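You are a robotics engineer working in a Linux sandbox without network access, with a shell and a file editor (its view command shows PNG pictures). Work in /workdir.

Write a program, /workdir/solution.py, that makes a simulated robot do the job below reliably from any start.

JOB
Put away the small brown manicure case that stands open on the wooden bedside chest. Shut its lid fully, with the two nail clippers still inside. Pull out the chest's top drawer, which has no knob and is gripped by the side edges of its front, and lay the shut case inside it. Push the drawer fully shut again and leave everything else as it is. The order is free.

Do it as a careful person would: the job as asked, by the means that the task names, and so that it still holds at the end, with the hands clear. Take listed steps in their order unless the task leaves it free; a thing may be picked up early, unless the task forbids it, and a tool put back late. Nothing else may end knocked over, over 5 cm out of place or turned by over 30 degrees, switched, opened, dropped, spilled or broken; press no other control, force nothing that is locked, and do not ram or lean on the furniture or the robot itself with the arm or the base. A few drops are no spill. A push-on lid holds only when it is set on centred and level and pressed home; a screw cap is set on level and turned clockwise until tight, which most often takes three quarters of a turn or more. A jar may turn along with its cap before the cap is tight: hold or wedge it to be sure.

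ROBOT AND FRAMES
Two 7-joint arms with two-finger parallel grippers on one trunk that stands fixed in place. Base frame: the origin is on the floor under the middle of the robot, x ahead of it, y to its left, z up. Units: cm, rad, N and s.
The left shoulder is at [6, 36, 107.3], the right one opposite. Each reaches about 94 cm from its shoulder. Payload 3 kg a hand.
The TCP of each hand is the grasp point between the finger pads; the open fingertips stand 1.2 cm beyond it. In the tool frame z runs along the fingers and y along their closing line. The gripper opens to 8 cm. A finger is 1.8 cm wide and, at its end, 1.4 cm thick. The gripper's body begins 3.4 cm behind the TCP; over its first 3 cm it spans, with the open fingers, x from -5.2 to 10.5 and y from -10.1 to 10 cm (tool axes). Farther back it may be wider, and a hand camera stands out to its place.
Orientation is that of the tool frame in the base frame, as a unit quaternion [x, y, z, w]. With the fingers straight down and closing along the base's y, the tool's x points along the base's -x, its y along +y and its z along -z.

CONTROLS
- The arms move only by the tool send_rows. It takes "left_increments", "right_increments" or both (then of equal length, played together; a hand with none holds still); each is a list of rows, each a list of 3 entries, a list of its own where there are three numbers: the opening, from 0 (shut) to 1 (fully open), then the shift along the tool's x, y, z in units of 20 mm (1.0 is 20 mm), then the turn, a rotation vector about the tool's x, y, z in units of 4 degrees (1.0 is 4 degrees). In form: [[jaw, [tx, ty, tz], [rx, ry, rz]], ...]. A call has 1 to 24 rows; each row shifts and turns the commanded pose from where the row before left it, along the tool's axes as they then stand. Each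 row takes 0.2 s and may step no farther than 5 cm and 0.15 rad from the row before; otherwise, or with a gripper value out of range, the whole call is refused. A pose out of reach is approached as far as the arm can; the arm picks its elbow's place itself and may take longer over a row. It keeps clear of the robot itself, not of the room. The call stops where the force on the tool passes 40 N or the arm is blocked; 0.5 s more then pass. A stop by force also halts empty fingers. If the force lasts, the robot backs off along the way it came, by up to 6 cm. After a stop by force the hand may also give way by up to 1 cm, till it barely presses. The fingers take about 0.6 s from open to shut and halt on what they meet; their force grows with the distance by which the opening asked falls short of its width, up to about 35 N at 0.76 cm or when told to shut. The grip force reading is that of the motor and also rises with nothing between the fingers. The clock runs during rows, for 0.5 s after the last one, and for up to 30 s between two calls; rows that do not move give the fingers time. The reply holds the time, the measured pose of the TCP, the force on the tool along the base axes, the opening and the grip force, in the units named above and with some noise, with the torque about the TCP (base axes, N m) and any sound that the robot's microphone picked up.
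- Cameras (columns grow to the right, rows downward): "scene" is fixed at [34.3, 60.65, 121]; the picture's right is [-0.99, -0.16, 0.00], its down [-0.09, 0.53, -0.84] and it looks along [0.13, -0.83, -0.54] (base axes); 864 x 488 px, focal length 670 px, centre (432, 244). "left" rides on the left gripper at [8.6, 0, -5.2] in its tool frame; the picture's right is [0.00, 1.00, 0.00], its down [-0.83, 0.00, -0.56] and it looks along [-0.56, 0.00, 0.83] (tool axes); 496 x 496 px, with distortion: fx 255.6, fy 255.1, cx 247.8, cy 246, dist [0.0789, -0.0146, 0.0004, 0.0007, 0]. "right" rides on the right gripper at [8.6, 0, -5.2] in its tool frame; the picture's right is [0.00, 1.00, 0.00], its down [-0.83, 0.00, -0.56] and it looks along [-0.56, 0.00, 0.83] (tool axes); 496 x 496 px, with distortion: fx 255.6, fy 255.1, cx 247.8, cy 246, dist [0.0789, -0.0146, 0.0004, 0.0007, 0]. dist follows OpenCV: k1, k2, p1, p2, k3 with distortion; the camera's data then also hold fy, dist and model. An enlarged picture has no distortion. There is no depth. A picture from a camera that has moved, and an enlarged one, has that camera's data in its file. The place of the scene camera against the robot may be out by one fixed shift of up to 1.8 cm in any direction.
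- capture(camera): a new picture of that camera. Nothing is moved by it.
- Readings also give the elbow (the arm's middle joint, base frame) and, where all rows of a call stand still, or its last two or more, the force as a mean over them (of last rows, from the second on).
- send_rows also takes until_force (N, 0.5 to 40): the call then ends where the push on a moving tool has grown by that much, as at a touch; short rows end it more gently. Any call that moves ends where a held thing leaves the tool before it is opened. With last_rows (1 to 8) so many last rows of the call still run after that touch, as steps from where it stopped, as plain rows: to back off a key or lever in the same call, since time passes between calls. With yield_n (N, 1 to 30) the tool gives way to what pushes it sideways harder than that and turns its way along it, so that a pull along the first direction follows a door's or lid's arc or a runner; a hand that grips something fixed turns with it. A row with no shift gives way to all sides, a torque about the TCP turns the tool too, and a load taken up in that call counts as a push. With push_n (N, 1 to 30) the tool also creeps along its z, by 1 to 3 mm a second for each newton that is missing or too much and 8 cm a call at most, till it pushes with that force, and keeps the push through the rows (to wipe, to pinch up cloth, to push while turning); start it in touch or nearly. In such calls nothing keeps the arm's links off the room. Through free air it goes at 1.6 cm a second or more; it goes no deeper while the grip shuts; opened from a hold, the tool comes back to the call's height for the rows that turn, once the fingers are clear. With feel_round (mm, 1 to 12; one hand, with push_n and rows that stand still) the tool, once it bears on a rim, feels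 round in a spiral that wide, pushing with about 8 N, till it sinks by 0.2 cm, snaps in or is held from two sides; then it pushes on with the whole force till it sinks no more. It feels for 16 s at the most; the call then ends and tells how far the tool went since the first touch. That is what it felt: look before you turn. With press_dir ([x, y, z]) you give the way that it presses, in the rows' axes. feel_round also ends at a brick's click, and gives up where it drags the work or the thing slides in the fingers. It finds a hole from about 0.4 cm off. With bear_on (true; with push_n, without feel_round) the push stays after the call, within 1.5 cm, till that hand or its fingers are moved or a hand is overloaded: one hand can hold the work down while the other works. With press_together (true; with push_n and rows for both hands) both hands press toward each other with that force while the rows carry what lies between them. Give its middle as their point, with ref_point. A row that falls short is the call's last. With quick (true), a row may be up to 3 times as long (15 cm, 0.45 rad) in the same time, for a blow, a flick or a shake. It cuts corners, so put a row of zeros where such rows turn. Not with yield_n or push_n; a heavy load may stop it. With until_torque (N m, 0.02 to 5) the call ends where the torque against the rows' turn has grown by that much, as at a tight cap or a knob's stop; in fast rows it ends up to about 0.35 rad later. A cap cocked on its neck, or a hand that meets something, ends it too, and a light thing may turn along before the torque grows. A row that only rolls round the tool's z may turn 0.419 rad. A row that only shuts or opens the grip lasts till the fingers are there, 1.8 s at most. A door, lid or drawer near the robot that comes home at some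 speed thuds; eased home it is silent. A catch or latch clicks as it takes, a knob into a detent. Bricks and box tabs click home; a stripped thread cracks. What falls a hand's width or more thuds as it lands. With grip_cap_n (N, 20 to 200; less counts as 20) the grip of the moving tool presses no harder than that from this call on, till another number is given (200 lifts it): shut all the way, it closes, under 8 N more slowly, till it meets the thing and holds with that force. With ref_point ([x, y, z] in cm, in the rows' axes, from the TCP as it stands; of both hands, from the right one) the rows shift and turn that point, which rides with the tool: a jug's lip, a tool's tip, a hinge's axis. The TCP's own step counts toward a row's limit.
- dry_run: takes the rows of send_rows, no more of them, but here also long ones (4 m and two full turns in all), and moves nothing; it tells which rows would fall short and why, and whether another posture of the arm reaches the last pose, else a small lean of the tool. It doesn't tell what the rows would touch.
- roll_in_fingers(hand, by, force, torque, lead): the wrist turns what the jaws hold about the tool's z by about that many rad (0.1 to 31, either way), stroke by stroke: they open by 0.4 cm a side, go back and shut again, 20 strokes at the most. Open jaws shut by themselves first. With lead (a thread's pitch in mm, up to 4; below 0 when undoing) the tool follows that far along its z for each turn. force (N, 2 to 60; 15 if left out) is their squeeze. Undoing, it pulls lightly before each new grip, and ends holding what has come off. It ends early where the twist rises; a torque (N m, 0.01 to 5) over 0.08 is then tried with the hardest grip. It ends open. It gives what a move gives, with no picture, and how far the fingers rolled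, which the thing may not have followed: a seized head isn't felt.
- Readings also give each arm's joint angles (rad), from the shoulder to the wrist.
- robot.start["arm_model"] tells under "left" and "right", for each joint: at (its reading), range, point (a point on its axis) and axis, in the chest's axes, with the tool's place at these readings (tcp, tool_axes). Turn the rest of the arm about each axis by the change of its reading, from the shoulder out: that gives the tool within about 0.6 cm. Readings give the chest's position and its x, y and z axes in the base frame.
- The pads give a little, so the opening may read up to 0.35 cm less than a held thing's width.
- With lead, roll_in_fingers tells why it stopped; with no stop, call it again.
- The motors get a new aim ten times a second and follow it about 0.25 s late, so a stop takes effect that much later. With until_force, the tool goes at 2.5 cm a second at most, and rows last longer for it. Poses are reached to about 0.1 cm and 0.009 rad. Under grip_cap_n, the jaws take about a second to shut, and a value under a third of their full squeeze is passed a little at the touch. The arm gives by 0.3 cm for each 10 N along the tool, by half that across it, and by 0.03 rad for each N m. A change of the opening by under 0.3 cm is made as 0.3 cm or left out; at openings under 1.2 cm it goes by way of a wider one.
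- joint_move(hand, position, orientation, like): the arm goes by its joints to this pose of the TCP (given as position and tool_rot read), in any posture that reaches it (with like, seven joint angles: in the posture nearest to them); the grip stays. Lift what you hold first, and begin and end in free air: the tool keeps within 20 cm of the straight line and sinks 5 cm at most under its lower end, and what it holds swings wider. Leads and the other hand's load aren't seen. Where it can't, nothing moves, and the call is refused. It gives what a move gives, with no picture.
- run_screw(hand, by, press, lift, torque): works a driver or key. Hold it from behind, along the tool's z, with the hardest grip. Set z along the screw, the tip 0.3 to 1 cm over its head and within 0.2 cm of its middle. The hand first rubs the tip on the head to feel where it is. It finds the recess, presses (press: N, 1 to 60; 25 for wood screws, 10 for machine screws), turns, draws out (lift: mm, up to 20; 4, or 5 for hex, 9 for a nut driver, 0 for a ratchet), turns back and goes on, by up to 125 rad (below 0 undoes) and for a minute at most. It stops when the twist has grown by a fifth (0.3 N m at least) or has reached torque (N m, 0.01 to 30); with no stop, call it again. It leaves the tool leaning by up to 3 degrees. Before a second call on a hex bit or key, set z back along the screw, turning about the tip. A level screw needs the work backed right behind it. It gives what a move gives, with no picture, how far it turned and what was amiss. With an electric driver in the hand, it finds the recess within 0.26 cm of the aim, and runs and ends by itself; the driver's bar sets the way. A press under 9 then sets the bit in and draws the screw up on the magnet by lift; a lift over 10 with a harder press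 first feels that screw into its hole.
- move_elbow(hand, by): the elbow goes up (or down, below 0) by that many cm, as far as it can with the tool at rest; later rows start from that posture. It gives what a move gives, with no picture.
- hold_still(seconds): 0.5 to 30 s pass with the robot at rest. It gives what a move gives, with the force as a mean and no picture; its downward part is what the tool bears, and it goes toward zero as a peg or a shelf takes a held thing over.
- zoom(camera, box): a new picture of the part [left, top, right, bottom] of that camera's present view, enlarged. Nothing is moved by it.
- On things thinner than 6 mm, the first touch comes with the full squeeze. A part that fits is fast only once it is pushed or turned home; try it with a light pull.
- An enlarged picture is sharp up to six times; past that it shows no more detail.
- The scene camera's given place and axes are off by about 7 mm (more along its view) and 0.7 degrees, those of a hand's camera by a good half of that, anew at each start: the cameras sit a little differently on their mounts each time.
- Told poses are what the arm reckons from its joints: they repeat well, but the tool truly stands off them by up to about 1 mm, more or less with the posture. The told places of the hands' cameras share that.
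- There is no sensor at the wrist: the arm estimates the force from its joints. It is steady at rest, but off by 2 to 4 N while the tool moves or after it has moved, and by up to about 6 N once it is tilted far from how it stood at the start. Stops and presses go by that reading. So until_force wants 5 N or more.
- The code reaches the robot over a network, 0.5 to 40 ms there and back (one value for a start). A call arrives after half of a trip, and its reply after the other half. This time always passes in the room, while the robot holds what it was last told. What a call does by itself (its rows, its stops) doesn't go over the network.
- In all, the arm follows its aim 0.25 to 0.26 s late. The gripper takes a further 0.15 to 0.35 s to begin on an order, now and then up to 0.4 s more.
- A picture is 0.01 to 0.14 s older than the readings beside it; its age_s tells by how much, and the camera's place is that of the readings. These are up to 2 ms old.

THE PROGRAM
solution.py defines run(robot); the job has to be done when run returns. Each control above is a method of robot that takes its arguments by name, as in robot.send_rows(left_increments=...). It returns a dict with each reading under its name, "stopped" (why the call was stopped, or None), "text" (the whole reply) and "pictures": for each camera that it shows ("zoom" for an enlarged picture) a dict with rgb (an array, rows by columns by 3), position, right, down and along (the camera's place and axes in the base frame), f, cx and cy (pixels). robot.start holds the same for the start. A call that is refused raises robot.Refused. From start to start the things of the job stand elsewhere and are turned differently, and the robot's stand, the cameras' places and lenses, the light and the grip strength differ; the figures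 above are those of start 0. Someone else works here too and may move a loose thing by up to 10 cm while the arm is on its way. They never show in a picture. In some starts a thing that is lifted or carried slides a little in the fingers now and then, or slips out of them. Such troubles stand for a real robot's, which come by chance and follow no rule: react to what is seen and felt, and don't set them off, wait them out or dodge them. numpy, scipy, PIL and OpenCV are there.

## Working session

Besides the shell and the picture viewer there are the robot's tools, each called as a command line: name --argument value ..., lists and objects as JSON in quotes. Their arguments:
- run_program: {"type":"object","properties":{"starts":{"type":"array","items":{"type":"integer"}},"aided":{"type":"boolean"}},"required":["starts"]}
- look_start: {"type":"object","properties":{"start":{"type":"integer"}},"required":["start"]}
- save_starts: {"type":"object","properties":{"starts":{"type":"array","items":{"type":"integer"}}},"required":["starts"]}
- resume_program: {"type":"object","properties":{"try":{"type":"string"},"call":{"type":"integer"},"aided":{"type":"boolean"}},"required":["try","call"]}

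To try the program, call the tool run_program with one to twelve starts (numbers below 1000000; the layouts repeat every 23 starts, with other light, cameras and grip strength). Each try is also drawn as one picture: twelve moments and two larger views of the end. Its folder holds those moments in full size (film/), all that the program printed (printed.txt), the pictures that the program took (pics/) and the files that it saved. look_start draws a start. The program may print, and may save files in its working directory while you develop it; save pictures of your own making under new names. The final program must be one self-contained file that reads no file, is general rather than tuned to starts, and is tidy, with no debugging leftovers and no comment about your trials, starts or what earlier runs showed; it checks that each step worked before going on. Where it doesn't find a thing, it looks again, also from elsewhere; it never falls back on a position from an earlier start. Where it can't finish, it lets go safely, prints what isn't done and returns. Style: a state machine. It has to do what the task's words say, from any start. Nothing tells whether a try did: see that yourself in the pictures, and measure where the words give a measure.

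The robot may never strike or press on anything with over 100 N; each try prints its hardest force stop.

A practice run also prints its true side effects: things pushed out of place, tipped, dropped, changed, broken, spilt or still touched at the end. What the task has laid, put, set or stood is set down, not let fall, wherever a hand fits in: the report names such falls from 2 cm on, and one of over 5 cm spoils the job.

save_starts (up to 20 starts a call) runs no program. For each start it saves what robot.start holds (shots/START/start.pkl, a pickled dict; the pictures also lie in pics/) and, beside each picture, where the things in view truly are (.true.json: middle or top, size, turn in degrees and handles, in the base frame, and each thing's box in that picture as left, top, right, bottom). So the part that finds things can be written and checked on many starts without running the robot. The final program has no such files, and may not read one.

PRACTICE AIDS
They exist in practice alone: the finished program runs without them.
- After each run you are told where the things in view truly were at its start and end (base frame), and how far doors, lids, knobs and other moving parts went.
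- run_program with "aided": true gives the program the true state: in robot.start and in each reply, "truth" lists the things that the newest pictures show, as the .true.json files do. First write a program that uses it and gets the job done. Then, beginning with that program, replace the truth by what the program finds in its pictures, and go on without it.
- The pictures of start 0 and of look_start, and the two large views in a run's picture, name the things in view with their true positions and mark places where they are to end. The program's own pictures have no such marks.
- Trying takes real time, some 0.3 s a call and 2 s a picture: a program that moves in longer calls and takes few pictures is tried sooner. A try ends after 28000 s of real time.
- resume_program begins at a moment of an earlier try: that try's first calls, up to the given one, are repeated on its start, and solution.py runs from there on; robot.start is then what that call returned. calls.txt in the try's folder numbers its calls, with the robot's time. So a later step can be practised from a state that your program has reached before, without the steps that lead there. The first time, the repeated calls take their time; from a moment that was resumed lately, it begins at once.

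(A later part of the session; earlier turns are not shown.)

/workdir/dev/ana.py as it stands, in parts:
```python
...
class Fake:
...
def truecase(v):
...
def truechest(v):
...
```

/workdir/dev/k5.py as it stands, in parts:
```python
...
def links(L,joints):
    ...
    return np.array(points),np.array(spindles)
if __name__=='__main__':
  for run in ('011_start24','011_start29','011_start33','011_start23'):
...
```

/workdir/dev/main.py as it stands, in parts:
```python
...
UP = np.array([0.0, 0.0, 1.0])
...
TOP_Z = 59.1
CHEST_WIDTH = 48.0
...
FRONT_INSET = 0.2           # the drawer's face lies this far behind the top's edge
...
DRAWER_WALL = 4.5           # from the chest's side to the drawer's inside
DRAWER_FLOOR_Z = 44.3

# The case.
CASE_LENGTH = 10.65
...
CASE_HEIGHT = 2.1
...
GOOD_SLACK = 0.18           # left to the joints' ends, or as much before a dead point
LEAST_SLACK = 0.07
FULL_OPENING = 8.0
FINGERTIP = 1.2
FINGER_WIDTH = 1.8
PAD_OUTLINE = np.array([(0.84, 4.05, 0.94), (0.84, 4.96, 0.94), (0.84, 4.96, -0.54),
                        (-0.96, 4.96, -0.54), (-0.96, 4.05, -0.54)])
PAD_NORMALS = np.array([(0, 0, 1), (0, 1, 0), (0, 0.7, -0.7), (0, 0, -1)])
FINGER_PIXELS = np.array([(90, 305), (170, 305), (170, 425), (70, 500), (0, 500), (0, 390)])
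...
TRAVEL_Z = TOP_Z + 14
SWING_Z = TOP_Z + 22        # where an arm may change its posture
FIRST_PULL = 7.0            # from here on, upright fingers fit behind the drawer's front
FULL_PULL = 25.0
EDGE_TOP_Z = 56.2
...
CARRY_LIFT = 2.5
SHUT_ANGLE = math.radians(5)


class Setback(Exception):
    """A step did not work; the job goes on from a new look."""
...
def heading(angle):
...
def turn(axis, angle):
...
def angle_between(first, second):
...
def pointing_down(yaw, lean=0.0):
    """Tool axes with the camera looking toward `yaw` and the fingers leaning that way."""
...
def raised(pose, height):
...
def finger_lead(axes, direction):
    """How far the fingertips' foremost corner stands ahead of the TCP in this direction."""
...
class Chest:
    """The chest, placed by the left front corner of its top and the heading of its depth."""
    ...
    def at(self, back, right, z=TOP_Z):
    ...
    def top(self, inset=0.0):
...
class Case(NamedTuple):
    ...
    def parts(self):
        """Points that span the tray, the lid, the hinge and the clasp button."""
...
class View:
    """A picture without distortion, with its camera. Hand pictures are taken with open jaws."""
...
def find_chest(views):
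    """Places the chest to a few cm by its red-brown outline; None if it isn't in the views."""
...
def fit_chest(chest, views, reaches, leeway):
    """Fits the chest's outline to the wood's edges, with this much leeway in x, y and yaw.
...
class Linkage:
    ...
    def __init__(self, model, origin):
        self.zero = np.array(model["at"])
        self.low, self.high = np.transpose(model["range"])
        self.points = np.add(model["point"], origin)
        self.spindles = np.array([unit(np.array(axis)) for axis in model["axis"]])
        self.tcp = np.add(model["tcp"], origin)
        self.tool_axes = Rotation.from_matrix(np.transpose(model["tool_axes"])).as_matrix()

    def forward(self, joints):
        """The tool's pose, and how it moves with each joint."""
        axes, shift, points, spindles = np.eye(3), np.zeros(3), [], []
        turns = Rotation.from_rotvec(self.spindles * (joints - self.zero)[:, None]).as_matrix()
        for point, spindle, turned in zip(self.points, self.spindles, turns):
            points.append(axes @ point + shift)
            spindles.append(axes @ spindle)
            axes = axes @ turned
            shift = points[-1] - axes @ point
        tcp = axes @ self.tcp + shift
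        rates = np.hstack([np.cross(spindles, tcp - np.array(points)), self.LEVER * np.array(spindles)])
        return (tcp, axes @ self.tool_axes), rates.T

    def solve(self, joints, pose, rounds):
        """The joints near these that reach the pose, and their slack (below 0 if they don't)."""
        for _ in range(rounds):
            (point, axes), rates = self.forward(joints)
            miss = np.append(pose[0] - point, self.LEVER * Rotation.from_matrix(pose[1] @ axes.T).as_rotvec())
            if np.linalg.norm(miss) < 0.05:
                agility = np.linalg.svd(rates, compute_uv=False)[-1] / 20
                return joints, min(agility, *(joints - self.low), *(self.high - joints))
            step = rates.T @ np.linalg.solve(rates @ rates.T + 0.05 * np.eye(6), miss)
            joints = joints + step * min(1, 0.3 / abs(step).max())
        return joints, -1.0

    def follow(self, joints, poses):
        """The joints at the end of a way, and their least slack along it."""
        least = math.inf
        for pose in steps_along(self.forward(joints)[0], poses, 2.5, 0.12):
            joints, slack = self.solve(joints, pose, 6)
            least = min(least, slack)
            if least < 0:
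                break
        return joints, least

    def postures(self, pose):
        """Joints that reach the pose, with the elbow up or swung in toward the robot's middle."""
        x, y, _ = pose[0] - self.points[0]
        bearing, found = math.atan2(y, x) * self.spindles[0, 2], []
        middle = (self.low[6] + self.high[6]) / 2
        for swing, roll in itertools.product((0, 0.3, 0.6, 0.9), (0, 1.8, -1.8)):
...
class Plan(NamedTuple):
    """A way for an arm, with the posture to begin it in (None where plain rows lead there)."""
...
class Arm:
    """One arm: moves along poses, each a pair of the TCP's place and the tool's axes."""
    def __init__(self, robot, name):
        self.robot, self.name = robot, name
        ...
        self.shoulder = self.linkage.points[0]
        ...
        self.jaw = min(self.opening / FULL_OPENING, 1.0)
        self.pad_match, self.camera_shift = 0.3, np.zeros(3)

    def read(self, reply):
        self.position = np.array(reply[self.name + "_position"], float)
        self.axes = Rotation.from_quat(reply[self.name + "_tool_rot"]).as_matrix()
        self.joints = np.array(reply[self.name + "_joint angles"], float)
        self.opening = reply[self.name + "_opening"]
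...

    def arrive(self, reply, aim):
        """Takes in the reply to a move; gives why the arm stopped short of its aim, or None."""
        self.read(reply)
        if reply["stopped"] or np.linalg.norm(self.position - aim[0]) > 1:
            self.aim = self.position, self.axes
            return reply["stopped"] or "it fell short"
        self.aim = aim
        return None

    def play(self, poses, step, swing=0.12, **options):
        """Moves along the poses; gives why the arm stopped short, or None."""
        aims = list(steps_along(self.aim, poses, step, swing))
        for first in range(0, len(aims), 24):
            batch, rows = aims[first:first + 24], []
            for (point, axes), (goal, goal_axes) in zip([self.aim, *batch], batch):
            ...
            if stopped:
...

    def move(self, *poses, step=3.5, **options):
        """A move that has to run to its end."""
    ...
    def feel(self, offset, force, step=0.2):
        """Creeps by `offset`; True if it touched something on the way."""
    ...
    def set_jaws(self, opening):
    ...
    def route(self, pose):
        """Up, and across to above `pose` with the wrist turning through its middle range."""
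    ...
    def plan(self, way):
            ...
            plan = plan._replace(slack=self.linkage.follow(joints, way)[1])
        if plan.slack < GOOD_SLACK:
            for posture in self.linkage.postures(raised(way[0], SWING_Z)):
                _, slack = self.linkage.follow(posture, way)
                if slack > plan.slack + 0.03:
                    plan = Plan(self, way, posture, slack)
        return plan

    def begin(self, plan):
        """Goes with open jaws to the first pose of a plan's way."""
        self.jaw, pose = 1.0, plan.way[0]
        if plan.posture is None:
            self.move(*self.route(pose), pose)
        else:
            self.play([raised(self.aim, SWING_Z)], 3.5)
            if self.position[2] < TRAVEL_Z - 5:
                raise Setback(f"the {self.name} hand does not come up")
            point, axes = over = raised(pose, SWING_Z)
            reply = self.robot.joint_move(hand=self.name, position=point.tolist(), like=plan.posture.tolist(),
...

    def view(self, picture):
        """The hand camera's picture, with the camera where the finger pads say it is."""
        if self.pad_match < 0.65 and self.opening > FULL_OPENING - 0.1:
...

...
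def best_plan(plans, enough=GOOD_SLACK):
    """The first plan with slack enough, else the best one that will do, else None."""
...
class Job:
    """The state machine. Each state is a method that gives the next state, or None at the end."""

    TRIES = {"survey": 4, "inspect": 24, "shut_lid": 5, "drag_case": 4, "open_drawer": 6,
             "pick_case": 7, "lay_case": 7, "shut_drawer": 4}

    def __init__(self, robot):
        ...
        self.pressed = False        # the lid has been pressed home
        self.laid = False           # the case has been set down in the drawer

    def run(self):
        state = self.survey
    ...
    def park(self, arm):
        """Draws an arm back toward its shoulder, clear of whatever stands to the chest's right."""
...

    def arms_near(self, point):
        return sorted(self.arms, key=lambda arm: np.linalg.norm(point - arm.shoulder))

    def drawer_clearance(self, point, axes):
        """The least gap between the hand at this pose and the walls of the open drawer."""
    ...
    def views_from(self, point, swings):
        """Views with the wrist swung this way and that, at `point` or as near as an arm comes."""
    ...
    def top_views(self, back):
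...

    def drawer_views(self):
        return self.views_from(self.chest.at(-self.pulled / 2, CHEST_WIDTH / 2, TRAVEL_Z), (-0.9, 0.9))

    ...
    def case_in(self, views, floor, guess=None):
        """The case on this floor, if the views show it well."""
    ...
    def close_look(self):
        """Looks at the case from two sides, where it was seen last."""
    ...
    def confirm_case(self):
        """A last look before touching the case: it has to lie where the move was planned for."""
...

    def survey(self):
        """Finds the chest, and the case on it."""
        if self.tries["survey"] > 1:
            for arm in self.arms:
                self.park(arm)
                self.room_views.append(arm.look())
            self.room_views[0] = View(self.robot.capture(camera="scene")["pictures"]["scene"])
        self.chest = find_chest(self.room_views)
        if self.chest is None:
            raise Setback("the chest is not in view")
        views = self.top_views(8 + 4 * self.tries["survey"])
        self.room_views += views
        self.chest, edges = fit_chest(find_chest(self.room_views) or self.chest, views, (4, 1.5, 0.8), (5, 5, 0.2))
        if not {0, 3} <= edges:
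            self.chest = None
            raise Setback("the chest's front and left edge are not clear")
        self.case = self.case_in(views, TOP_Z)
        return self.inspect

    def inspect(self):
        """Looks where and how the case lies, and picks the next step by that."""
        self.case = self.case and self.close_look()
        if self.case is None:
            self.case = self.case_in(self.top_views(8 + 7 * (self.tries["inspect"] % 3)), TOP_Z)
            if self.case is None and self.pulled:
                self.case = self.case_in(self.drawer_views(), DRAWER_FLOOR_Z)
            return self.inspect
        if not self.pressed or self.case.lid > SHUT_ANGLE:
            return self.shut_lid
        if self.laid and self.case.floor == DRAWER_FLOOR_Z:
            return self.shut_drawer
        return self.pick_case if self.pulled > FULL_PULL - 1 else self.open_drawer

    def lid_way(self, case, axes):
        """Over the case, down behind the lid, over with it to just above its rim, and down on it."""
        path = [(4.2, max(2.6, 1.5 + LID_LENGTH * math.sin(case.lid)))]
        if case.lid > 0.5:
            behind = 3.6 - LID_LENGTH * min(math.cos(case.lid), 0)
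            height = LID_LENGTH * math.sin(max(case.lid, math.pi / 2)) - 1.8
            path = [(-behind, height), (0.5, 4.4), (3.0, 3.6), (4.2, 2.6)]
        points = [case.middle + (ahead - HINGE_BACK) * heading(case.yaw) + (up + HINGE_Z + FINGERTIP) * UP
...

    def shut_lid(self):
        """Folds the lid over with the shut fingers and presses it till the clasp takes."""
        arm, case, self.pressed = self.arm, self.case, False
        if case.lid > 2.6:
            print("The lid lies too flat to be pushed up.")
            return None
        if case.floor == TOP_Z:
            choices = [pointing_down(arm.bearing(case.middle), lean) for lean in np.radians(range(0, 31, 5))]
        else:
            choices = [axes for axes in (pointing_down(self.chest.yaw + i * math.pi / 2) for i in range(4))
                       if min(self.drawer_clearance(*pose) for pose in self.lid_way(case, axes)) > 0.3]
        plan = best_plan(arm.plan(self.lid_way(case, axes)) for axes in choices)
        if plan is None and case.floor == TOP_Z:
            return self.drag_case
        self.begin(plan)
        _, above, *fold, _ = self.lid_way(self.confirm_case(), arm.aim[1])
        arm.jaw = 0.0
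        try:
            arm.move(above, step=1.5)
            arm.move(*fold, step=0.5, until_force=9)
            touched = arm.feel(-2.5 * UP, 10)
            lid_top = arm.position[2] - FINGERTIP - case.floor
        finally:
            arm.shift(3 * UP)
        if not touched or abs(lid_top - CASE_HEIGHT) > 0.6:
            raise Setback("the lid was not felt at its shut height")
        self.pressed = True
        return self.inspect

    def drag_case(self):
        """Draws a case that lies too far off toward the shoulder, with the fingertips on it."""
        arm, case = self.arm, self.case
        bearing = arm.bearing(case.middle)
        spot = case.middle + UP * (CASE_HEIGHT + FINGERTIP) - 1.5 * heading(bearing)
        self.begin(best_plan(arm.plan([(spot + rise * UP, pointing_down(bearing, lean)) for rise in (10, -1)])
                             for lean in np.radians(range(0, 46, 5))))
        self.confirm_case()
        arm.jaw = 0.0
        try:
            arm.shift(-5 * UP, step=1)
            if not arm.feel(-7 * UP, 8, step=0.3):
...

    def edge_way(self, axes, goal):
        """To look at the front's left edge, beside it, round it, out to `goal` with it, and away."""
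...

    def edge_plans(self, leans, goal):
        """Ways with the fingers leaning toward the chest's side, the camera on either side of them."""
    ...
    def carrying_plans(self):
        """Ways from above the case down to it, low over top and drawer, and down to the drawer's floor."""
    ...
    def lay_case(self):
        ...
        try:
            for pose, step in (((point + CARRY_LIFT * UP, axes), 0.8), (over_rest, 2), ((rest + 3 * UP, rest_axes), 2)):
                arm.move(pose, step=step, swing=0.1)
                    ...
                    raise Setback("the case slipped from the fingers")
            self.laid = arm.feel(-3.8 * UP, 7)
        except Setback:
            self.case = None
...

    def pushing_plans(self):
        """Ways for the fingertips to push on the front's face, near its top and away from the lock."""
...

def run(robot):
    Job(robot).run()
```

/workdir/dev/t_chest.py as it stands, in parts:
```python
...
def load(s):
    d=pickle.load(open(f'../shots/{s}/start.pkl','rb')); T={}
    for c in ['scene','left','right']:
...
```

```bash
cd /workdir/dev; python - <<'E'
s=open('main.py').read()
def rep(a,b):
    global s
    assert s.count(a)==1,(s.count(a),a)
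    s=s.replace(a,b)
def between(a,b,new):
    global s
    i=s.index(a); j=s.index(b,i)
    s=s[:i]+new+s[j:]

rep('''DRAWER_FLOOR_Z = 44.3
''','''DRAWER_FLOOR_Z = 44.3
WALL_GAP = 10.0             # from the chest's right side to the room's wall
''')
rep('''LEAST_SLACK = 0.07
''','''LEAST_SLACK = 0.07
ROOM_PER_SLACK = 15.0       # the gap to the wall or the robot's stand that counts as one rad
STAND_EDGE = np.array([16.5, 75.5])     # x and z, with the margin that the robot keeps from it
BULK_RADIUS = 5.5           # of the balls that stand for the elbow, the wrist and the hand
JOINT_HALF_WIDTH = 6.5
HAND_BULK = np.array([(0, 5, -6), (0, -5, -6), (5.5, 0, -6)])
''')
rep('''SHUT_ANGLE = math.radians(5)
''','''AJAR_ANGLE = math.radians(5)    # a lid that is not latched stands open farther than this
OPEN_ANGLE = math.radians(11)
''')

between('''    def forward(self, joints):''','''    def follow(self, joints, poses):''','''    def forward(self, joints):
        """The tool's pose, how it moves with each joint, and the middles of the arm's bulky parts."""
        axes, shift, points, spindles = np.eye(3), np.zeros(3), [], []
        turns = Rotation.from_rotvec(self.spindles * (joints - self.zero)[:, None]).as_matrix()
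        for point, spindle, turned in zip(self.points, self.spindles, turns):
            points.append(axes @ point + shift)
            spindles.append(axes @ spindle)
            axes = axes @ turned
            shift = points[-1] - axes @ point
        tcp, axes = axes @ self.tcp + shift, axes @ self.tool_axes
        rates = np.hstack([np.cross(spindles, tcp - np.array(points)), self.LEVER * np.array(spindles)])
        bulk = [points[i] + side * JOINT_HALF_WIDTH * spindles[i] for i in (3, 5) for side in (-1, 1)]
        return (tcp, axes), rates.T, np.vstack([bulk, HAND_BULK @ axes.T + tcp])

    def room(self, bulk):
        """The least gap between these parts and the robot's stand or the wall, as slack."""
        gaps = np.linalg.norm(np.maximum(bulk[:, ::2] - STAND_EDGE, 0), axis=1)
        if self.wall is not None:
            point, outward = self.wall
            gaps = np.minimum(gaps, (point - bulk) @ outward)
        return (gaps.min() - BULK_RADIUS) / ROOM_PER_SLACK

    def swings_clear(self, joints, posture):
        """Whether the arm has room while it goes straight by its joints to this posture."""
        first, *rest = (self.room(self.forward(between)[2]) for between in np.linspace(joints, posture, 12))
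        return min(rest) > min(first - 0.02, LEAST_SLACK)

    def solve(self, joints, pose, rounds):
        """The joints near these that reach the pose, and their slack (below 0 if they don't)."""
        for _ in range(rounds):
            (point, axes), rates, bulk = self.forward(joints)
            miss = np.append(pose[0] - point, self.LEVER * Rotation.from_matrix(pose[1] @ axes.T).as_rotvec())
            if np.linalg.norm(miss) < 0.05:
                agility = np.linalg.svd(rates, compute_uv=False)[-1] / 20
                return joints, min(agility, self.room(bulk), *(joints - self.low), *(self.high - joints))
            step = rates.T @ np.linalg.solve(rates @ rates.T + 0.05 * np.eye(6), miss)
            joints = joints + step * min(1, 0.3 / abs(step).max())
        return joints, -1.0

''')
rep('''        self.tool_axes = Rotation.from_matrix(np.transpose(model["tool_axes"])).as_matrix()
''','''        self.tool_axes = Rotation.from_matrix(np.transpose(model["tool_axes"])).as_matrix()
        self.wall = None            # a point of it, and the direction into it
''')
rep('''        self.pad_match, self.camera_shift = 0.3, np.zeros(3)
''','''        self.pad_match, self.camera_shift = 0.3, np.zeros(3)
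        self.way = [self.aim]
        self.baulked = []           # first poses of the ways on which the arm was blocked
        self.sounds = ""
        self.parked = False
''')
between('''    def arrive(self, reply, aim):''','''    def play(self''','''    def arrive(self, reply, aim):
        """Takes in the reply to a move; gives why the arm stopped short of its aim, or None."""
        self.read(reply)
        self.sounds += "".join(line for line in reply["text"].splitlines() if line.startswith("heard"))
        stopped = reply["stopped"] or (np.linalg.norm(self.position - aim[0]) > 1 and "it was blocked")
        if not stopped:
            self.aim = aim
            return None
        if "blocked" in stopped:
            self.baulked.append(self.way[0])
        self.aim = self.position, self.axes
        return stopped

''')
between('''        if plan.slack < GOOD_SLACK:
            for posture''','''        if plan.posture is None:
            self.move(*self.route''','''        if plan.slack < GOOD_SLACK:
            joints, _ = self.linkage.follow(self.joints, [raised(self.aim, SWING_Z)])
            for posture in self.linkage.postures(raised(way[0], SWING_Z)):
                _, slack = self.linkage.follow(posture, way)
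                if slack > plan.slack + 0.03 and self.linkage.swings_clear(joints, posture):
                    plan = Plan(self, way, posture, slack)
        if any(np.linalg.norm(point - way[0][0]) < 1.5 and angle_between(axes, way[0][1]) < 0.05
               for point, axes in self.baulked):
            return plan._replace(slack=min(plan.slack, 1.1 * LEAST_SLACK))
        return plan

    def begin(self, plan):
        """Goes with open jaws to the first pose of a plan's way."""
        if plan is None:
            raise Setback("the place is out of reach")
        self.jaw, self.way, self.parked, pose = 1.0, plan.way, False, plan.way[0]
''')
rep('''    def view(self, picture):
''','''    def park(self):
        """Draws the hand back toward the shoulder, and to the left as far as the wall asks for."""
        if not self.parked:
            self.begin(best_plan(
                (self.plan([(self.shoulder + reach * heading(bearing) - 15 * UP, pointing_down(bearing))])
                 for reach, bearing in ((38, 0), (42, 0.15), (45, 0.3), (46, 0.45))), 0.8 * GOOD_SLACK))
            self.parked = True

    def view(self, picture):
''')

between('''    TRIES = {"survey"''','''    def arms_near(self''','''    TRIES = {"survey": 4, "search": 9, "inspect": 20, "shut_lid": 7, "drag_case": 4, "open_drawer": 7,
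             "pick_case": 8, "lay_case": 8, "shut_drawer": 5}

    def __init__(self, robot):
        self.robot = robot
        self.arms = [Arm(robot, "left"), Arm(robot, "right")]
        pictures = robot.start["pictures"]
        self.room_views = [View(pictures["scene"])] + [arm.view(pictures[arm.name]) for arm in self.arms]
        self.tries = dict.fromkeys(self.TRIES, 0)
        self.chest = self.case = self.arm = self.carry = None
        self.pulled = 0.0           # how far the drawer stands out
        self.shut = False           # the lid has been pressed home, and has not been seen open since
        self.latched = False        # the clasp has been heard to take, and the case not handled since
        self.laid = False           # the case has been set down in the drawer

    def run(self):
        state = self.survey
        while state is not None:
            self.tries[state.__name__] += 1
            if self.tries[state.__name__] > self.TRIES[state.__name__]:
                state = self.shut_drawer if self.pulled and state != self.shut_drawer else None
                continue
            try:
                state = state()
            except (Setback, self.robot.Refused) as trouble:
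                print(f"{state.__name__}: {trouble}")
                if state not in (self.survey, self.shut_drawer):
                    state = self.inspect
        self.finish()

    # -- arms

    def place_chest(self, chest):
        self.chest = chest
        for arm in self.arms:
            arm.linkage.wall = chest.at(0, CHEST_WIDTH + WALL_GAP), chest.right

    def begin(self, plan):
        """Parks the other arm and goes to where the plan's way begins."""
        if plan is None:
            raise Setback("the place is out of reach")
        for arm in self.arms:
            if arm is not plan.arm:
                arm.park()
        self.arm = plan.arm
        self.arm.begin(plan)
        return self.arm

''')

between('''    def survey(self):''','''    def lid_way(self''','''    def survey(self):
        """Finds the chest, and the case on it."""
        if self.tries["survey"] > 1:
            for arm in self.arms:
                arm.park()
                self.room_views.append(arm.look())
            self.room_views[0] = View(self.robot.capture(camera="scene")["pictures"]["scene"])
        chest = find_chest(self.room_views)
        if chest is None:
            raise Setback("the chest is not in view")
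        self.place_chest(chest)
        views = self.top_views(8 + 4 * self.tries["survey"])
        self.room_views += views
        chest, edges = fit_chest(find_chest(self.room_views) or chest, views, (4, 1.5, 0.8), (5, 5, 0.2))
        if not {0, 3} <= edges:
            raise Setback("the chest's front and left edge are not clear")
        self.place_chest(chest)
        self.case = self.case_in(views, TOP_Z)
        return self.inspect

    def search(self):
        """Looks for the case on the top and in the drawer, each time from elsewhere."""
        shift = (0, 1, -1)[self.tries["search"] % 3]
        self.case = self.case_in(self.top_views(15 + 7 * shift), TOP_Z)
        if self.case is None and self.pulled > FIRST_PULL:
            self.case = self.case_in(self.drawer_views(7 * shift), DRAWER_FLOOR_Z)
        return self.inspect

    def inspect(self):
        """Looks where and how the case lies, and picks the next step by that."""
        self.case = self.case and self.close_look()
        if self.case is None:
            return self.search
        self.laid &= self.case.floor == DRAWER_FLOOR_Z
        self.shut &= self.case.lid < (OPEN_ANGLE if self.latched else AJAR_ANGLE)
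        if not self.shut:
            return self.shut_lid
        if self.laid:
            return self.shut_drawer
        return self.pick_case if self.pulled > FULL_PULL - 1 else self.open_drawer

    def reaching_axes(self):
        """Tool axes for touching the case; far leans turn the camera up, away from the chest's top."""
        bearing = self.arm.bearing(self.case.middle)
        return [pointing_down(bearing, math.radians(lean)) @ turn(UP, math.pi * (lean > 20))
                for lean in range(0, 46, 5)]

''')
between('''    def shut_lid(self):''','''    def edge_way(self''','''    def shut_lid(self):
        """Folds the lid over with the shut fingers and presses it till the clasp takes."""
        arm, case = self.arm, self.case
        if case.lid > 2.6:
            raise Setback("the lid lies too flat to be pushed up")
        if case.floor == TOP_Z:
            choices = self.reaching_axes()
        else:
            choices = [axes for axes in (pointing_down(self.chest.yaw + i * math.pi / 2) for i in range(4))
                       if min(self.drawer_clearance(*pose) for pose in self.lid_way(case, axes)) > 0.3]
        self.begin(best_plan(arm.plan(self.lid_way(case, axes)) for axes in choices))
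        _, above, *fold, _ = self.lid_way(self.confirm_case(), arm.aim[1])
        arm.jaw = 0.0
        try:
            arm.move(above, step=1.5)
            arm.move(*fold, step=0.5, until_force=9)
            touched = arm.feel(-2.5 * UP, min(8 + 2 * self.tries["shut_lid"], 16))
            lid_top = arm.position[2] - finger_lead(arm.axes, -UP) - case.floor
        finally:
            arm.shift(3 * UP)
        if not touched or abs(lid_top - CASE_HEIGHT) > 0.6:
            raise Setback("the lid was not felt at its shut height")
        self.shut, self.latched = True, any("click" in arm.sounds for arm in self.arms)
        return self.inspect

    def drag_case(self):
        """Draws a shut case that lies too far off toward the shoulder, with the fingertips on its lid."""
        arm = self.arm
        toward = -heading(arm.bearing(self.case.middle))
        spot = self.case.middle + UP * (CASE_HEIGHT + FINGERTIP) + toward
        self.begin(best_plan(arm.plan([(spot + rise * UP, axes) for rise in (10, -1)])
                             for axes in self.reaching_axes()))
        self.confirm_case()
        arm.jaw = 0.0
        try:
            arm.shift(-5 * UP, step=1)
            if not arm.feel(-7 * UP, 8, step=0.3):
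                raise Setback("the case was not felt")
            arm.shift(5 * toward, step=0.5, push_n=6)
        finally:
            arm.shift(3 * UP)
        return self.inspect

''')
rep('''    def drawer_views(self):
        return self.views_from(self.chest.at(-self.pulled / 2, CHEST_WIDTH / 2, TRAVEL_Z), (-0.9, 0.9))''','''    def drawer_views(self, aside):
        return self.views_from(self.chest.at(-self.pulled / 2, CHEST_WIDTH / 2 + aside, TRAVEL_Z), (-0.9, 0.9))''')
rep('''        self.laid = False
        try:
            arm.move((point + 3.5''','''        self.laid = self.latched = False
        try:
            arm.move((point + 3.5''')
rep('''(over_rest, 2), ((rest + 3 * UP, rest_axes), 2)):''','''(over_rest, 2), ((rest + 5 * UP, rest_axes), 2)):''')
rep('''            self.laid = arm.feel(-3.8 * UP, 7)
''','''            self.laid = arm.feel(-5.8 * UP, 7, step=0.25)
''')
between('''    def pushing_plans(self):''','''def run(robot):''','''    def pushing_pose(self, pulled, right, roll):
        """Fingertips on the front's face: upright near the robot, leaning where the top is in the way."""
        chest = self.chest
        axes = pointing_down(chest.yaw, np.interp(pulled, (12, 22), (0.35, 0))) @ turn(UP, roll)
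        return chest.at(FRONT_INSET - finger_lead(axes, chest.back) - pulled, right, EDGE_TOP_Z - 0.6), axes

    def pushing_plans(self):
        """Ways down before the front and in with it, away from the lock."""
        stages = self.pulled + 2.5, max(self.pulled - 1, 0.7), np.clip(self.pulled - 1, 0.7, 12), 0.7, 0
        arms = sorted(self.arms, key=lambda arm: arm is not self.arm)
        for arm, right, roll in itertools.product(arms, (22, 14, 30, 6), (0, math.pi)):
            poses = [self.pushing_pose(pulled, right, roll) for pulled in stages]
            yield arm.plan([raised(poses[0], TOP_Z + 2), *poses])

    def shut_drawer(self):
        """Pushes the drawer in, and eases it home till a further push moves it no more."""
        plan = best_plan(self.pushing_plans())
        arm, back = self.begin(plan), self.chest.back
        _, before, touch, *inward, (home, _) = plan.way
        arm.set_jaws(0)
        arm.move(before, step=1, until_force=10)
        try:
            arm.move(touch, step=0.3, until_force=18)
            arm.move(*inward, step=0.5, until_force=18)
            for _ in range(4):
                left = (home - arm.position) @ back
                stopped = arm.feel((left + 1) * back, 12, step=0.06)
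                if stopped and left - (home - arm.position) @ back < 0.15:
                    break
        finally:
            self.pulled = float(np.clip((home - arm.position) @ back, 0, self.pulled))
            arm.shift(-2.5 * back, step=1)
        if self.pulled > 0.6:
            raise Setback("the drawer did not go home")
        self.pulled = 0.0
        return None

    def finish(self):
        """Takes the hand clear and tells what is left undone."""
        if self.arm is not None:
            self.arm.jaw = 1.0
            self.arm.play([raised(self.arm.aim, SWING_Z)], 3.5)
        undone = [text for text, done in (
            ("the lid is not shut", self.shut),
            ("the case has not been laid in the drawer", self.laid),
            ("the drawer is not shut", not self.pulled)) if not done]
        print("Not done: " + "; ".join(undone) if undone else "The shut case lies in the shut drawer.")


''')
open('main.py','w').write(s)
E
cat > fake.py <<'E'
# kinematic dry run of the planners on all layouts
from ana import *
import json,time,sys
def truth(s):
    T={}
    for c in ('scene','left','right'):
        for f in glob.glob(f'../shots/{s}/pics/*{c}.true.json'):
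            d=json.load(open(f)); d=d if isinstance(d,list) else d.get('things',d)
            for t in d: T[t['name']]=t
    return T
NOTE=[]
def go(arm,plan,upto=None):
    if plan is None: raise Setback('none')
    if plan.posture is None: q,_=arm.linkage.follow(arm.joints,arm.route(plan.way[0]))
    else: q=plan.posture
    q,_=arm.linkage.follow(q,plan.way[:upto]); arm.joints=q; arm.aim=plan.way[:upto][-1]; arm.parked=False
def fbegin(self,plan):
    go(self,plan,1)
    if len(plan.way)==1 and plan.way[0][0][2]>90 and self.name=='right': NOTE.append('park%s(%.0f,%.0f|%.2f)'%('' if plan.posture is None else 'J',*plan.way[0][0][:2],plan.slack))
Arm.begin=fbegin; Arm.look=lambda s:None
def show(n,p,t): return '%s %s'%(n,'NONE' if p is None else '%s%s %.2f l%.0f'%(p.arm.name[0],'' if p.posture is None else 'J',p.slack,math.degrees(math.acos(min(1,-p.way[0][1][2,2])))))+'(%.0f)'%(time.time()-t)
def do(j,n,plans):
    t=time.time(); p=best_plan(plans); NOTE.append(show(n,p,t))
    if p: j.begin(p); q,_=p.arm.linkage.follow(p.arm.joints,p.way); p.arm.joints=q; p.arm.aim=p.way[-1]
    return p
def sim(s,move=(0,0)):
    NOTE.clear()
    st=pickle.load(open(f'../shots/{s}/start.pkl','rb')); j=Job.__new__(Job); j.robot=Fake(st); j.arms=[Arm(j.robot,n) for n in ('left','right')]; j.pulled=0
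    class v: truth=truth(s)
    ch=truechest(v); c=truecase(v); o=ch.at(0,-0.7); j.place_chest(Chest(o[0],o[1],ch.yaw)); j.case=c=c._replace(x=c.x+move[0],y=c.y+move[1])
    look=lambda c: j.views_from(c.middle*[1,1,0]+UP*TRAVEL_Z,(0.6,-0.6))
    try:
        j.top_views(12); look(c)
        do(j,'lid',(j.arm.plan(j.lid_way(c,a)) for a in j.reaching_axes())); look(c)
        for leans,goal in (((40,35,30,25),FIRST_PULL),((0,15),FULL_PULL)):
            do(j,'edge',j.edge_plans(leans,goal)); j.pulled=goal
        look(c); p=do(j,'pick',j.carrying_plans())
        if p: NOTE.append('r%.0f'%((p.way[-1][0]-j.chest.at(0,0))@j.chest.right)); look(c._replace(x=p.way[-1][0][0],y=p.way[-1][0][1]))
        p=do(j,'push',j.pushing_plans())
        if p: NOTE.append('r%.0f'%((p.way[-1][0]-j.chest.at(0,0))@j.chest.right))
    except Setback as e: NOTE.append('SETBACK')
    return '%d %s d%.0f '%(s,move,np.linalg.norm((c.middle-j.arms_near(c.middle)[0].shoulder)[:2]))+' | '.join(NOTE)
if __name__=='__main__':
    from multiprocessing import Pool
    with Pool(4) as P:
        for r in P.map(sim,map(int,sys.argv[1:])): print(r)
E
nproc; time OMP_NUM_THREADS=1 python fake.py $(seq 0 22)
```

```text
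2
0 (0, 0) d67 lid r 0.54 l0(0) | edge l 0.31 l40(0) | park(44,-36|0.26) | edge rJ 0.25 l0(0) | pick r 0.33 l0(0) | r24 | push l 0.33 l0(1) | parkJ(44,-36|0.30) | r6
1 (0, 0) d61 lid r 0.53 l0(0) | edge l 0.18 l40(0) | parkJ(44,-36|0.22) | edge l 0.20 l0(0) | pick r 0.30 l0(0) | r24 | push l 0.20 l0(1) | park(44,-36|0.22) | r22
2 (0, 0) d66 lid r 0.43 l0(0) | edge l 0.22 l40(0) | park(44,-36|0.26) | edge rJ 0.34 l0(0) | pick r 0.33 l0(0) | r24 | push rJ 0.21 l0(0) | r22
3 (0, 0) d65 lid r 0.45 l0(0) | edge l 0.20 l40(0) | park(44,-36|0.26) | edge rJ 0.34 l0(0) | pick r 0.33 l0(0) | r24 | push rJ 0.21 l0(0) | r22
4 (0, 0) d73 lid r 0.21 l0(0) | edge l 0.24 l40(0) | park(44,-36|0.26) | edge rJ 0.34 l0(0) | pick r 0.33 l0(0) | r24 | push rJ 0.21 l0(0) | r22
5 (0, 0) d74 park(44,-36|0.26) | lid l 0.25 l0(0) | edge lJ 0.36 l40(0) | edge lJ 0.24 l0(0) | pick l 0.19 l0(0) | r16 | push l 0.20 l0(0) | r22
6 (0, 0) d60 lid r 0.58 l0(0) | edge l 0.34 l40(0) | park(44,-36|0.26) | edge l 0.25 l0(0) | pick r 0.36 l0(0) | r24 | push r 0.13 l0(2) | r6
7 (0, 0) d75 lid r 0.27 l5(0) | edge r 0.19 l31(1) | edge r 0.32 l0(0) | pick r 0.31 l0(0) | r24 | push rJ 0.28 l0(0) | r22
8 (0, 0) d68 park(44,-36|0.26) | lid l 0.32 l0(0) | edge lJ 0.18 l25(1) | edge r 0.15 l7(2) | park(44,-36|0.26) | pick l 0.22 l0(0) | r20 | push l 0.34 l0(0) | r22
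9 (0, 0) d73 lid r 0.24 l10(0) | edge l 0.24 l40(0) | park(44,-36|0.26) | edge rJ 0.34 l0(0) | pick r 0.29 l0(0) | r24 | push rJ 0.21 l0(0) | r22
10 (0, 0) d63 lid r 0.60 l0(0) | edge l 0.33 l40(0) | park(44,-36|0.26) | edge l 0.24 l0(0) | pick r 0.36 l0(0) | r24 | push r 0.17 l0(2) | r6
11 (0, 0) d65 lid r 0.58 l0(0) | edge l 0.31 l40(0) | park(44,-36|0.26) | edge rJ 0.25 l0(0) | pick r 0.33 l0(0) | r24 | push l 0.34 l0(1) | park(44,-36|0.19) | r6
12 (0, 0) d70 park(44,-36|0.26) | lid l 0.21 l0(0) | edge lJ 0.18 l25(1) | edge r 0.11 l7(3) | park(44,-36|0.26) | pick l 0.22 l0(0) | r20 | push l 0.34 l0(0) | r22
13 (0, 0) d71 lid r 0.43 l0(0) | edge r 0.19 l31(1) | edge r 0.37 l0(0) | pick r 0.31 l0(0) | r24 | push rJ 0.28 l0(0) | r22
14 (0, 0) d67 lid r 0.52 l0(0) | edge l 0.34 l40(0) | park(44,-36|0.26) | edge l 0.25 l0(0) | pick r 0.36 l0(0) | r24 | push r 0.21 l0(1) | r6
15 (0, 0) d72 park(44,-36|0.26) | lid l 0.35 l0(0) | edge lJ 0.36 l40(0) | edge lJ 0.24 l0(0) | pick l 0.18 l0(0) | r16 | push l 0.18 l0(0) | r22
16 (0, 0) d69 park(44,-36|0.26) | lid l 0.49 l0(0) | edge lJ 0.18 l25(1) | edge r 0.14 l7(2) | park(44,-36|0.26) | pick l 0.21 l0(0) | r20 | push l 0.33 l0(0) | r22
17 (0, 0) d71 lid r 0.41 l0(0) | edge l 0.41 l40(0) | parkJ(44,-36|0.30) | edge l 0.26 l0(0) | pick r 0.25 l0(0) | r24 | push r 0.15 l0(1) | r30
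18 (0, 0) d72 park(44,-36|0.26) | lid l 0.34 l0(0) | edge lJ 0.18 l25(1) | edge lJ 0.11 l7(2) | pick l 0.23 l0(0) | r20 | push lJ 0.31 l0(0) | r22
19 (0, 0) d77 park(44,-36|0.26) | lid l 0.23 l10(0) | edge lJ 0.36 l40(0) | edge lJ 0.24 l0(0) | pick lJ 0.21 l6(1) | r16 | push l 0.27 l0(0) | r22
20 (0, 0) d70 lid r 0.19 l0(0) | edge l 0.34 l40(0) | park(44,-36|0.26) | edge l 0.25 l0(0) | pick r 0.36 l0(0) | r24 | push r 0.21 l0(1) | r6
21 (0, 0) d73 lid r 0.22 l10(0) | edge l 0.20 l40(0) | park(44,-36|0.26) | edge rJ 0.34 l0(0) | pick r 0.28 l0(0) | r24 | push rJ 0.21 l0(0) | r22
22 (0, 0) d72 park(44,-36|0.26) | lid l 0.36 l0(0) | edge lJ 0.36 l40(0) | edge lJ 0.24 l0(0) | pick l 0.19 l0(0) | r16 | push l 0.19 l0(0) | r22
real	0m11.999s
user	0m22.468s
sys	0m0.113s
```

```bash
cd /workdir/dev; cat > probe.py <<'E'

import pickle as _pk
def run(robot):
    arms=[Arm(robot,'left'),Arm(robot,'right')]; out=[]
    for arm,other in (arms,arms[::-1]):
        other.park(); sgn=1 if arm.name=='left' else -1
        for y,yaw,lean in ((5,0,0),(5,math.pi/2,0),(5,-math.pi/2,0),(-5,0,0.2),(-5,math.pi,0),(-12,0.8,0.3),(20,0,0.3),(15,-math.pi/2,0),(15,math.pi,0)):
            pose=(np.array([44,sgn*y,57.0]),pointing_down(yaw,lean))
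            ps=arm.linkage.postures(raised(pose,SWING_Z))
            for post in ps[:1]+ps[-1:]*(len(ps)>1):
                if arm.linkage.follow(post,[pose])[1]<0.1: continue
                try: arm.begin(Plan(arm,[pose],post,1))
                except (Setback,robot.Refused) as e: print('skip',e); continue
                rows=[[1.0,(np.array([-1.0,0,0])@pose[1]/2).tolist(),[0,0,0]]]*24
                r=robot.dry_run(**{arm.name+'_increments':rows})
                out.append(dict(arm=arm.name,pose=pose,q=arm.joints,text=r['text']))
    _pk.dump(dict(out=out,start={k:v for k,v in robot.start.items() if k!='pictures'}),open('probe.pkl','wb'))
    print(len(out)); print(out[0]['text'][:600])
E
cat main.py probe.py > ../solution.py
```

```text
(no output)
```

run_program --starts '[7]' --aided true

```text
start 7: the program ran to its end; ended at 229 s after 131 calls; force stops 0; side effects: none; picture: runs/012_start7/film.png
truly, at the start (base frame, cm): brown manicure case lid middle [82.1, -38.1, 63.4], turned to 85.1 degrees (shut 0.0, open 180.0); bedside chest top drawer middle [88.9, -40.1, 47.0], slid to 0.0 (shut 0.0, open 33.0); manicure case middle [80.8, -41.4, 59.6], turned -22.0 degrees; drawer lock middle [71.4, -60.9, 52.9], turned to -0.0 degrees (shut 0.0, open 90.0)
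truly, at the end (base frame, cm): brown manicure case lid middle [82.1, -38.1, 63.4], turned to 85.1 degrees (shut 0.0, open 180.0); bedside chest top drawer middle [88.9, -40.1, 47.0], slid to 0.0 (shut 0.0, open 33.0); manicure case middle [80.8, -41.4, 59.6], turned -22.0 degrees
truly, parts that move: brown manicure case lid turns from 0 (shut) to 180 (open) degrees: 85.1 at the start, 85.1 to 85.1 on the way, 85.1 at the end; bedside chest top drawer slides from 0 (shut) to 330 (open) mm: 0 at the start, 0 to 0 on the way, 0 at the end; drawer lock turns from 0 (shut) to 90 (open) degrees: -0 at the start, -0 to -0 on the way, -0 at the end; brown set pusher elastic slides from 0 (shut) to 6 (open) mm: -0 at the start, -0 to -0 on the way, -0 at the end; brown set small clipper elastic slides from 0 (shut) to 6 (open) mm: 2.4 at the start, 2.4 to 2.4 on the way, 2.4 at the end; brown set spare elastic slides from 0 (shut) to 6 (open) mm: -0 at the start, -0 to -0 on the way, -0 at the end; brown set large clipper elastic slides from 0 (shut) to 6 (open) mm: 2.4 at the start, 2.4 to 2.4 on the way, 2.4 at the end; brown set small nail clipper lever turns from 0 (shut) to 174 (open) degrees: -0 at the start, -0 to -0 on the way, -0 at the end
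32
left hand would fall short: row 22, 23, 24 (row 22: the arm would meet the robot's body; short by 1.0 cm and 0.0 rad; no clear posture reaches the last pose from here; it does with the tool turned by [-0.192, 0.192, 0.0] rad about the base axes)
```

```bash
cd /workdir/dev; cat > k6.py <<'E'
from k5 import *
D=pickle.load(open('../runs/012_start7/probe.pkl','rb')); A={n:Arm(Fake(D['start']),n) for n in ('left','right')}
for o in D['out']:
    L=A[o['arm']].linkage; m=re.search(r'\(row (\d+): ([^;]*);',o['text']); n=int(m.group(1)) if m else 25
    p,a=o['pose']; q,_=L.follow(o['q'],[(p-[n-0.5,0,0],a)]); P,S=links(L,q); b=L.forward(q)[2]
    g=np.linalg.norm(np.maximum(b[:,::2]-STAND_EDGE,0),axis=1)-BULK_RADIUS
    print(o['arm'][0],'x %.1f y %.0f'%(p[0]-n+.5,p[1]),(m.group(2)[-12:] if m else 'free'),'W',P[5].round(1),'S5',S[5],'toolx',a[:2,0],'gap w-,w+,hand',g[2:].round(1))
E
python k6.py
```

```text
l x 22.5 y 5 robot's body W [24.   8.5 77.7] S5 [0.4  0.92 0.  ] toolx [-1.  0.] gap w-,w+,hand [-0.1  4.9 10.1 10.   4.5]
l x 26.5 y 5 robot's body W [23.3  1.7 77.7] S5 [-0.37  0.93  0.  ] toolx [-1.  0.] gap w-,w+,hand [ 4.  -0.6  9.5  9.5  4. ]
l x 26.5 y 5 robot's body W [23.3  1.9 77.7] S5 [-0.35  0.94  0.  ] toolx [-0. -1.] gap w-,w+,hand [ 3.8 -0.5  4.5 14.5  9.5]
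l x 26.5 y 5 robot's body W [23.2  2.  77.7] S5 [-0.35  0.94  0.  ] toolx [-0. -1.] gap w-,w+,hand [ 3.8 -0.5  4.5 14.5  9.5]
l x 26.5 y 5 robot's body W [25.7 11.6 77.7] S5 [ 0.75  0.66 -0.  ] toolx [-0.  1.] gap w-,w+,hand [-0.6  8.8 14.5  4.5  9.5]
l x 26.5 y 5 robot's body W [23.3  1.8 77.7] S5 [-0.37  0.93 -0.  ] toolx [-0.  1.] gap w-,w+,hand [ 4.  -0.6 14.5  4.5  9.5]
l x 27.5 y -5 robot's body W [24.1  0.9 76. ] S5 [0.65 0.74 0.13] toolx [-0.98  0.  ] gap w-,w+,hand [-2.2  6.4 11.4 11.4  6. ]
l x 30.5 y -5 robot's body W [20.  -4.8 75.6] S5 [0.02 1.   0.  ] toolx [-0.98  0.  ] gap w-,w+,hand [-2.1 -1.9  9.6  9.6  4.2]
l x 20.5 y -5 robot's body W [26.8  3.2 77.7] S5 [0.93 0.36 0.  ] toolx [ 1. -0.] gap w-,w+,hand [-0.7 11.   7.9  7.9 13.4]
l x 25.5 y -5 robot's body W [21.4 -4.8 77.7] S5 [0.02 1.   0.  ] toolx [ 1. -0.] gap w-,w+,hand [-0.3 -0.   8.2  8.1 13.6]
l x 35.5 y -12 robot's body W [25.7 -9.5 77.1] S5 [0.75 0.59 0.29] toolx [-0.67 -0.69] gap w-,w+,hand [-1.2  9.1  8.7 15.9  8.6]
l x 35.5 y -12 robot's body W [ 24.2 -11.2  76.4] S5 [0.56 0.78 0.29] toolx [-0.67 -0.69] gap w-,w+,hand [-1.5  6.1  8.7 15.9  8.6]
l x 29.5 y 20 robot's body W [26.8 12.1 75.6] S5 [-0.86  0.44 -0.27] toolx [-0.96  0.  ] gap w-,w+,hand [10.5 -0.7 12.9 13.   7.7]
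l x 26.5 y 15 robot's body W [24.9 20.8 77.7] S5 [ 0.66  0.75 -0.  ] toolx [-0.  1.] gap w-,w+,hand [-0.8  7.4 14.5  4.5  9.5]
l x 26.5 y 15 robot's body W [25.3  8.8 77.7] S5 [-0.71  0.71  0.  ] toolx [-0.  1.] gap w-,w+,hand [ 8.  -0.8 14.5  4.5  9.5]
l x 20.5 y 15 robot's body W [25.6 22.7 77.7] S5 [ 0.87  0.49 -0.  ] toolx [ 1. -0.] gap w-,w+,hand [-1.4  9.5  7.9  7.9 13.4]
r x 22.5 y -5 robot's body W [23.9 -8.4 77.7] S5 [-0.38  0.92  0.  ] toolx [-1.  0.] gap w-,w+,hand [ 4.7 -0.1 10.1 10.   4.5]
r x 26.5 y -5 robot's body W [22.7 -1.7 77.7] S5 [ 0.37  0.93 -0.  ] toolx [-1.  0.] gap w-,w+,hand [-1.1  3.4  8.9  8.9  3.4]
r x 26.5 y -5 robot's body W [ 25.2 -11.7  77.7] S5 [-0.76  0.65  0.  ] toolx [-0. -1.] gap w-,w+,hand [ 8.3 -1.2  3.9 13.9  8.9]
r x 26.5 y -5 robot's body W [22.7 -1.7 77.7] S5 [ 0.37  0.93 -0.  ] toolx [-0. -1.] gap w-,w+,hand [-1.1  3.4  3.9 13.9  8.9]
r x 26.5 y -5 robot's body W [23.2 -2.1 77.7] S5 [0.33 0.95 0.  ] toolx [-0.  1.] gap w-,w+,hand [-0.4  3.6 14.5  4.5  9.5]
r x 26.5 y -5 robot's body W [23.3 -1.9 77.7] S5 [ 0.34  0.94 -0.  ] toolx [-0.  1.] gap w-,w+,hand [-0.5  3.8 14.5  4.5  9.5]
r x 27.5 y 5 robot's body W [24.  -0.8 76. ] S5 [-0.65  0.75 -0.13] toolx [-0.98  0.  ] gap w-,w+,hand [ 6.3 -2.2 11.4 11.4  6. ]
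r x 30.5 y 5 robot's body W [20.   4.8 75.5] S5 [-0.02  1.   -0.  ] toolx [-0.98  0.  ] gap w-,w+,hand [-1.9 -2.1  9.6  9.6  4.2]
r x 20.5 y 5 robot's body W [26.7 -3.2 77.7] S5 [-0.93  0.36  0.  ] toolx [ 1. -0.] gap w-,w+,hand [10.9 -0.8  7.9  7.9 13.4]
r x 25.5 y 5 robot's body W [21.3  4.8 77.7] S5 [-0.02  1.    0.  ] toolx [ 1. -0.] gap w-,w+,hand [-0.1 -0.3  8.1  8.1 13.6]
r x 26.5 y 12 robot's body W [26.1  1.9 74.2] S5 [-0.68  0.73  0.02] toolx [-0.67 -0.69] gap w-,w+,hand [ 8.5 -0.4  9.6 16.8  9.6]
r x 31.5 y 12 robot's body W [23.   9.6 75.4] S5 [0.19 0.95 0.25] toolx [-0.67 -0.69] gap w-,w+,hand [-0.2  2.3  8.9 16.   8.8]
r x 29.5 y -20 robot's body W [ 26.5 -12.3  75.5] S5 [0.84 0.48 0.26] toolx [-0.96  0.  ] gap w-,w+,hand [-0.9 10.1 12.9 13.   7.7]
r x 25.5 y -15 robot's body W [ 21.9 -11.9  77.7] S5 [ 0.35  0.94 -0.  ] toolx [-0.  1.] gap w-,w+,hand [-1.7  2.4 13.1  3.1  8.1]
r x 26.5 y -15 robot's body W [24.5 -8.9 77.7] S5 [ 0.69  0.73 -0.  ] toolx [-0.  1.] gap w-,w+,hand [-1.3  7.2 13.9  3.9  8.9]
r x 20.5 y -15 robot's body W [ 25.5 -22.6  77.7] S5 [-0.86  0.51 -0.  ] toolx [ 1. -0.] gap w-,w+,hand [ 9.2 -1.5  7.9  7.9 13.4]
```

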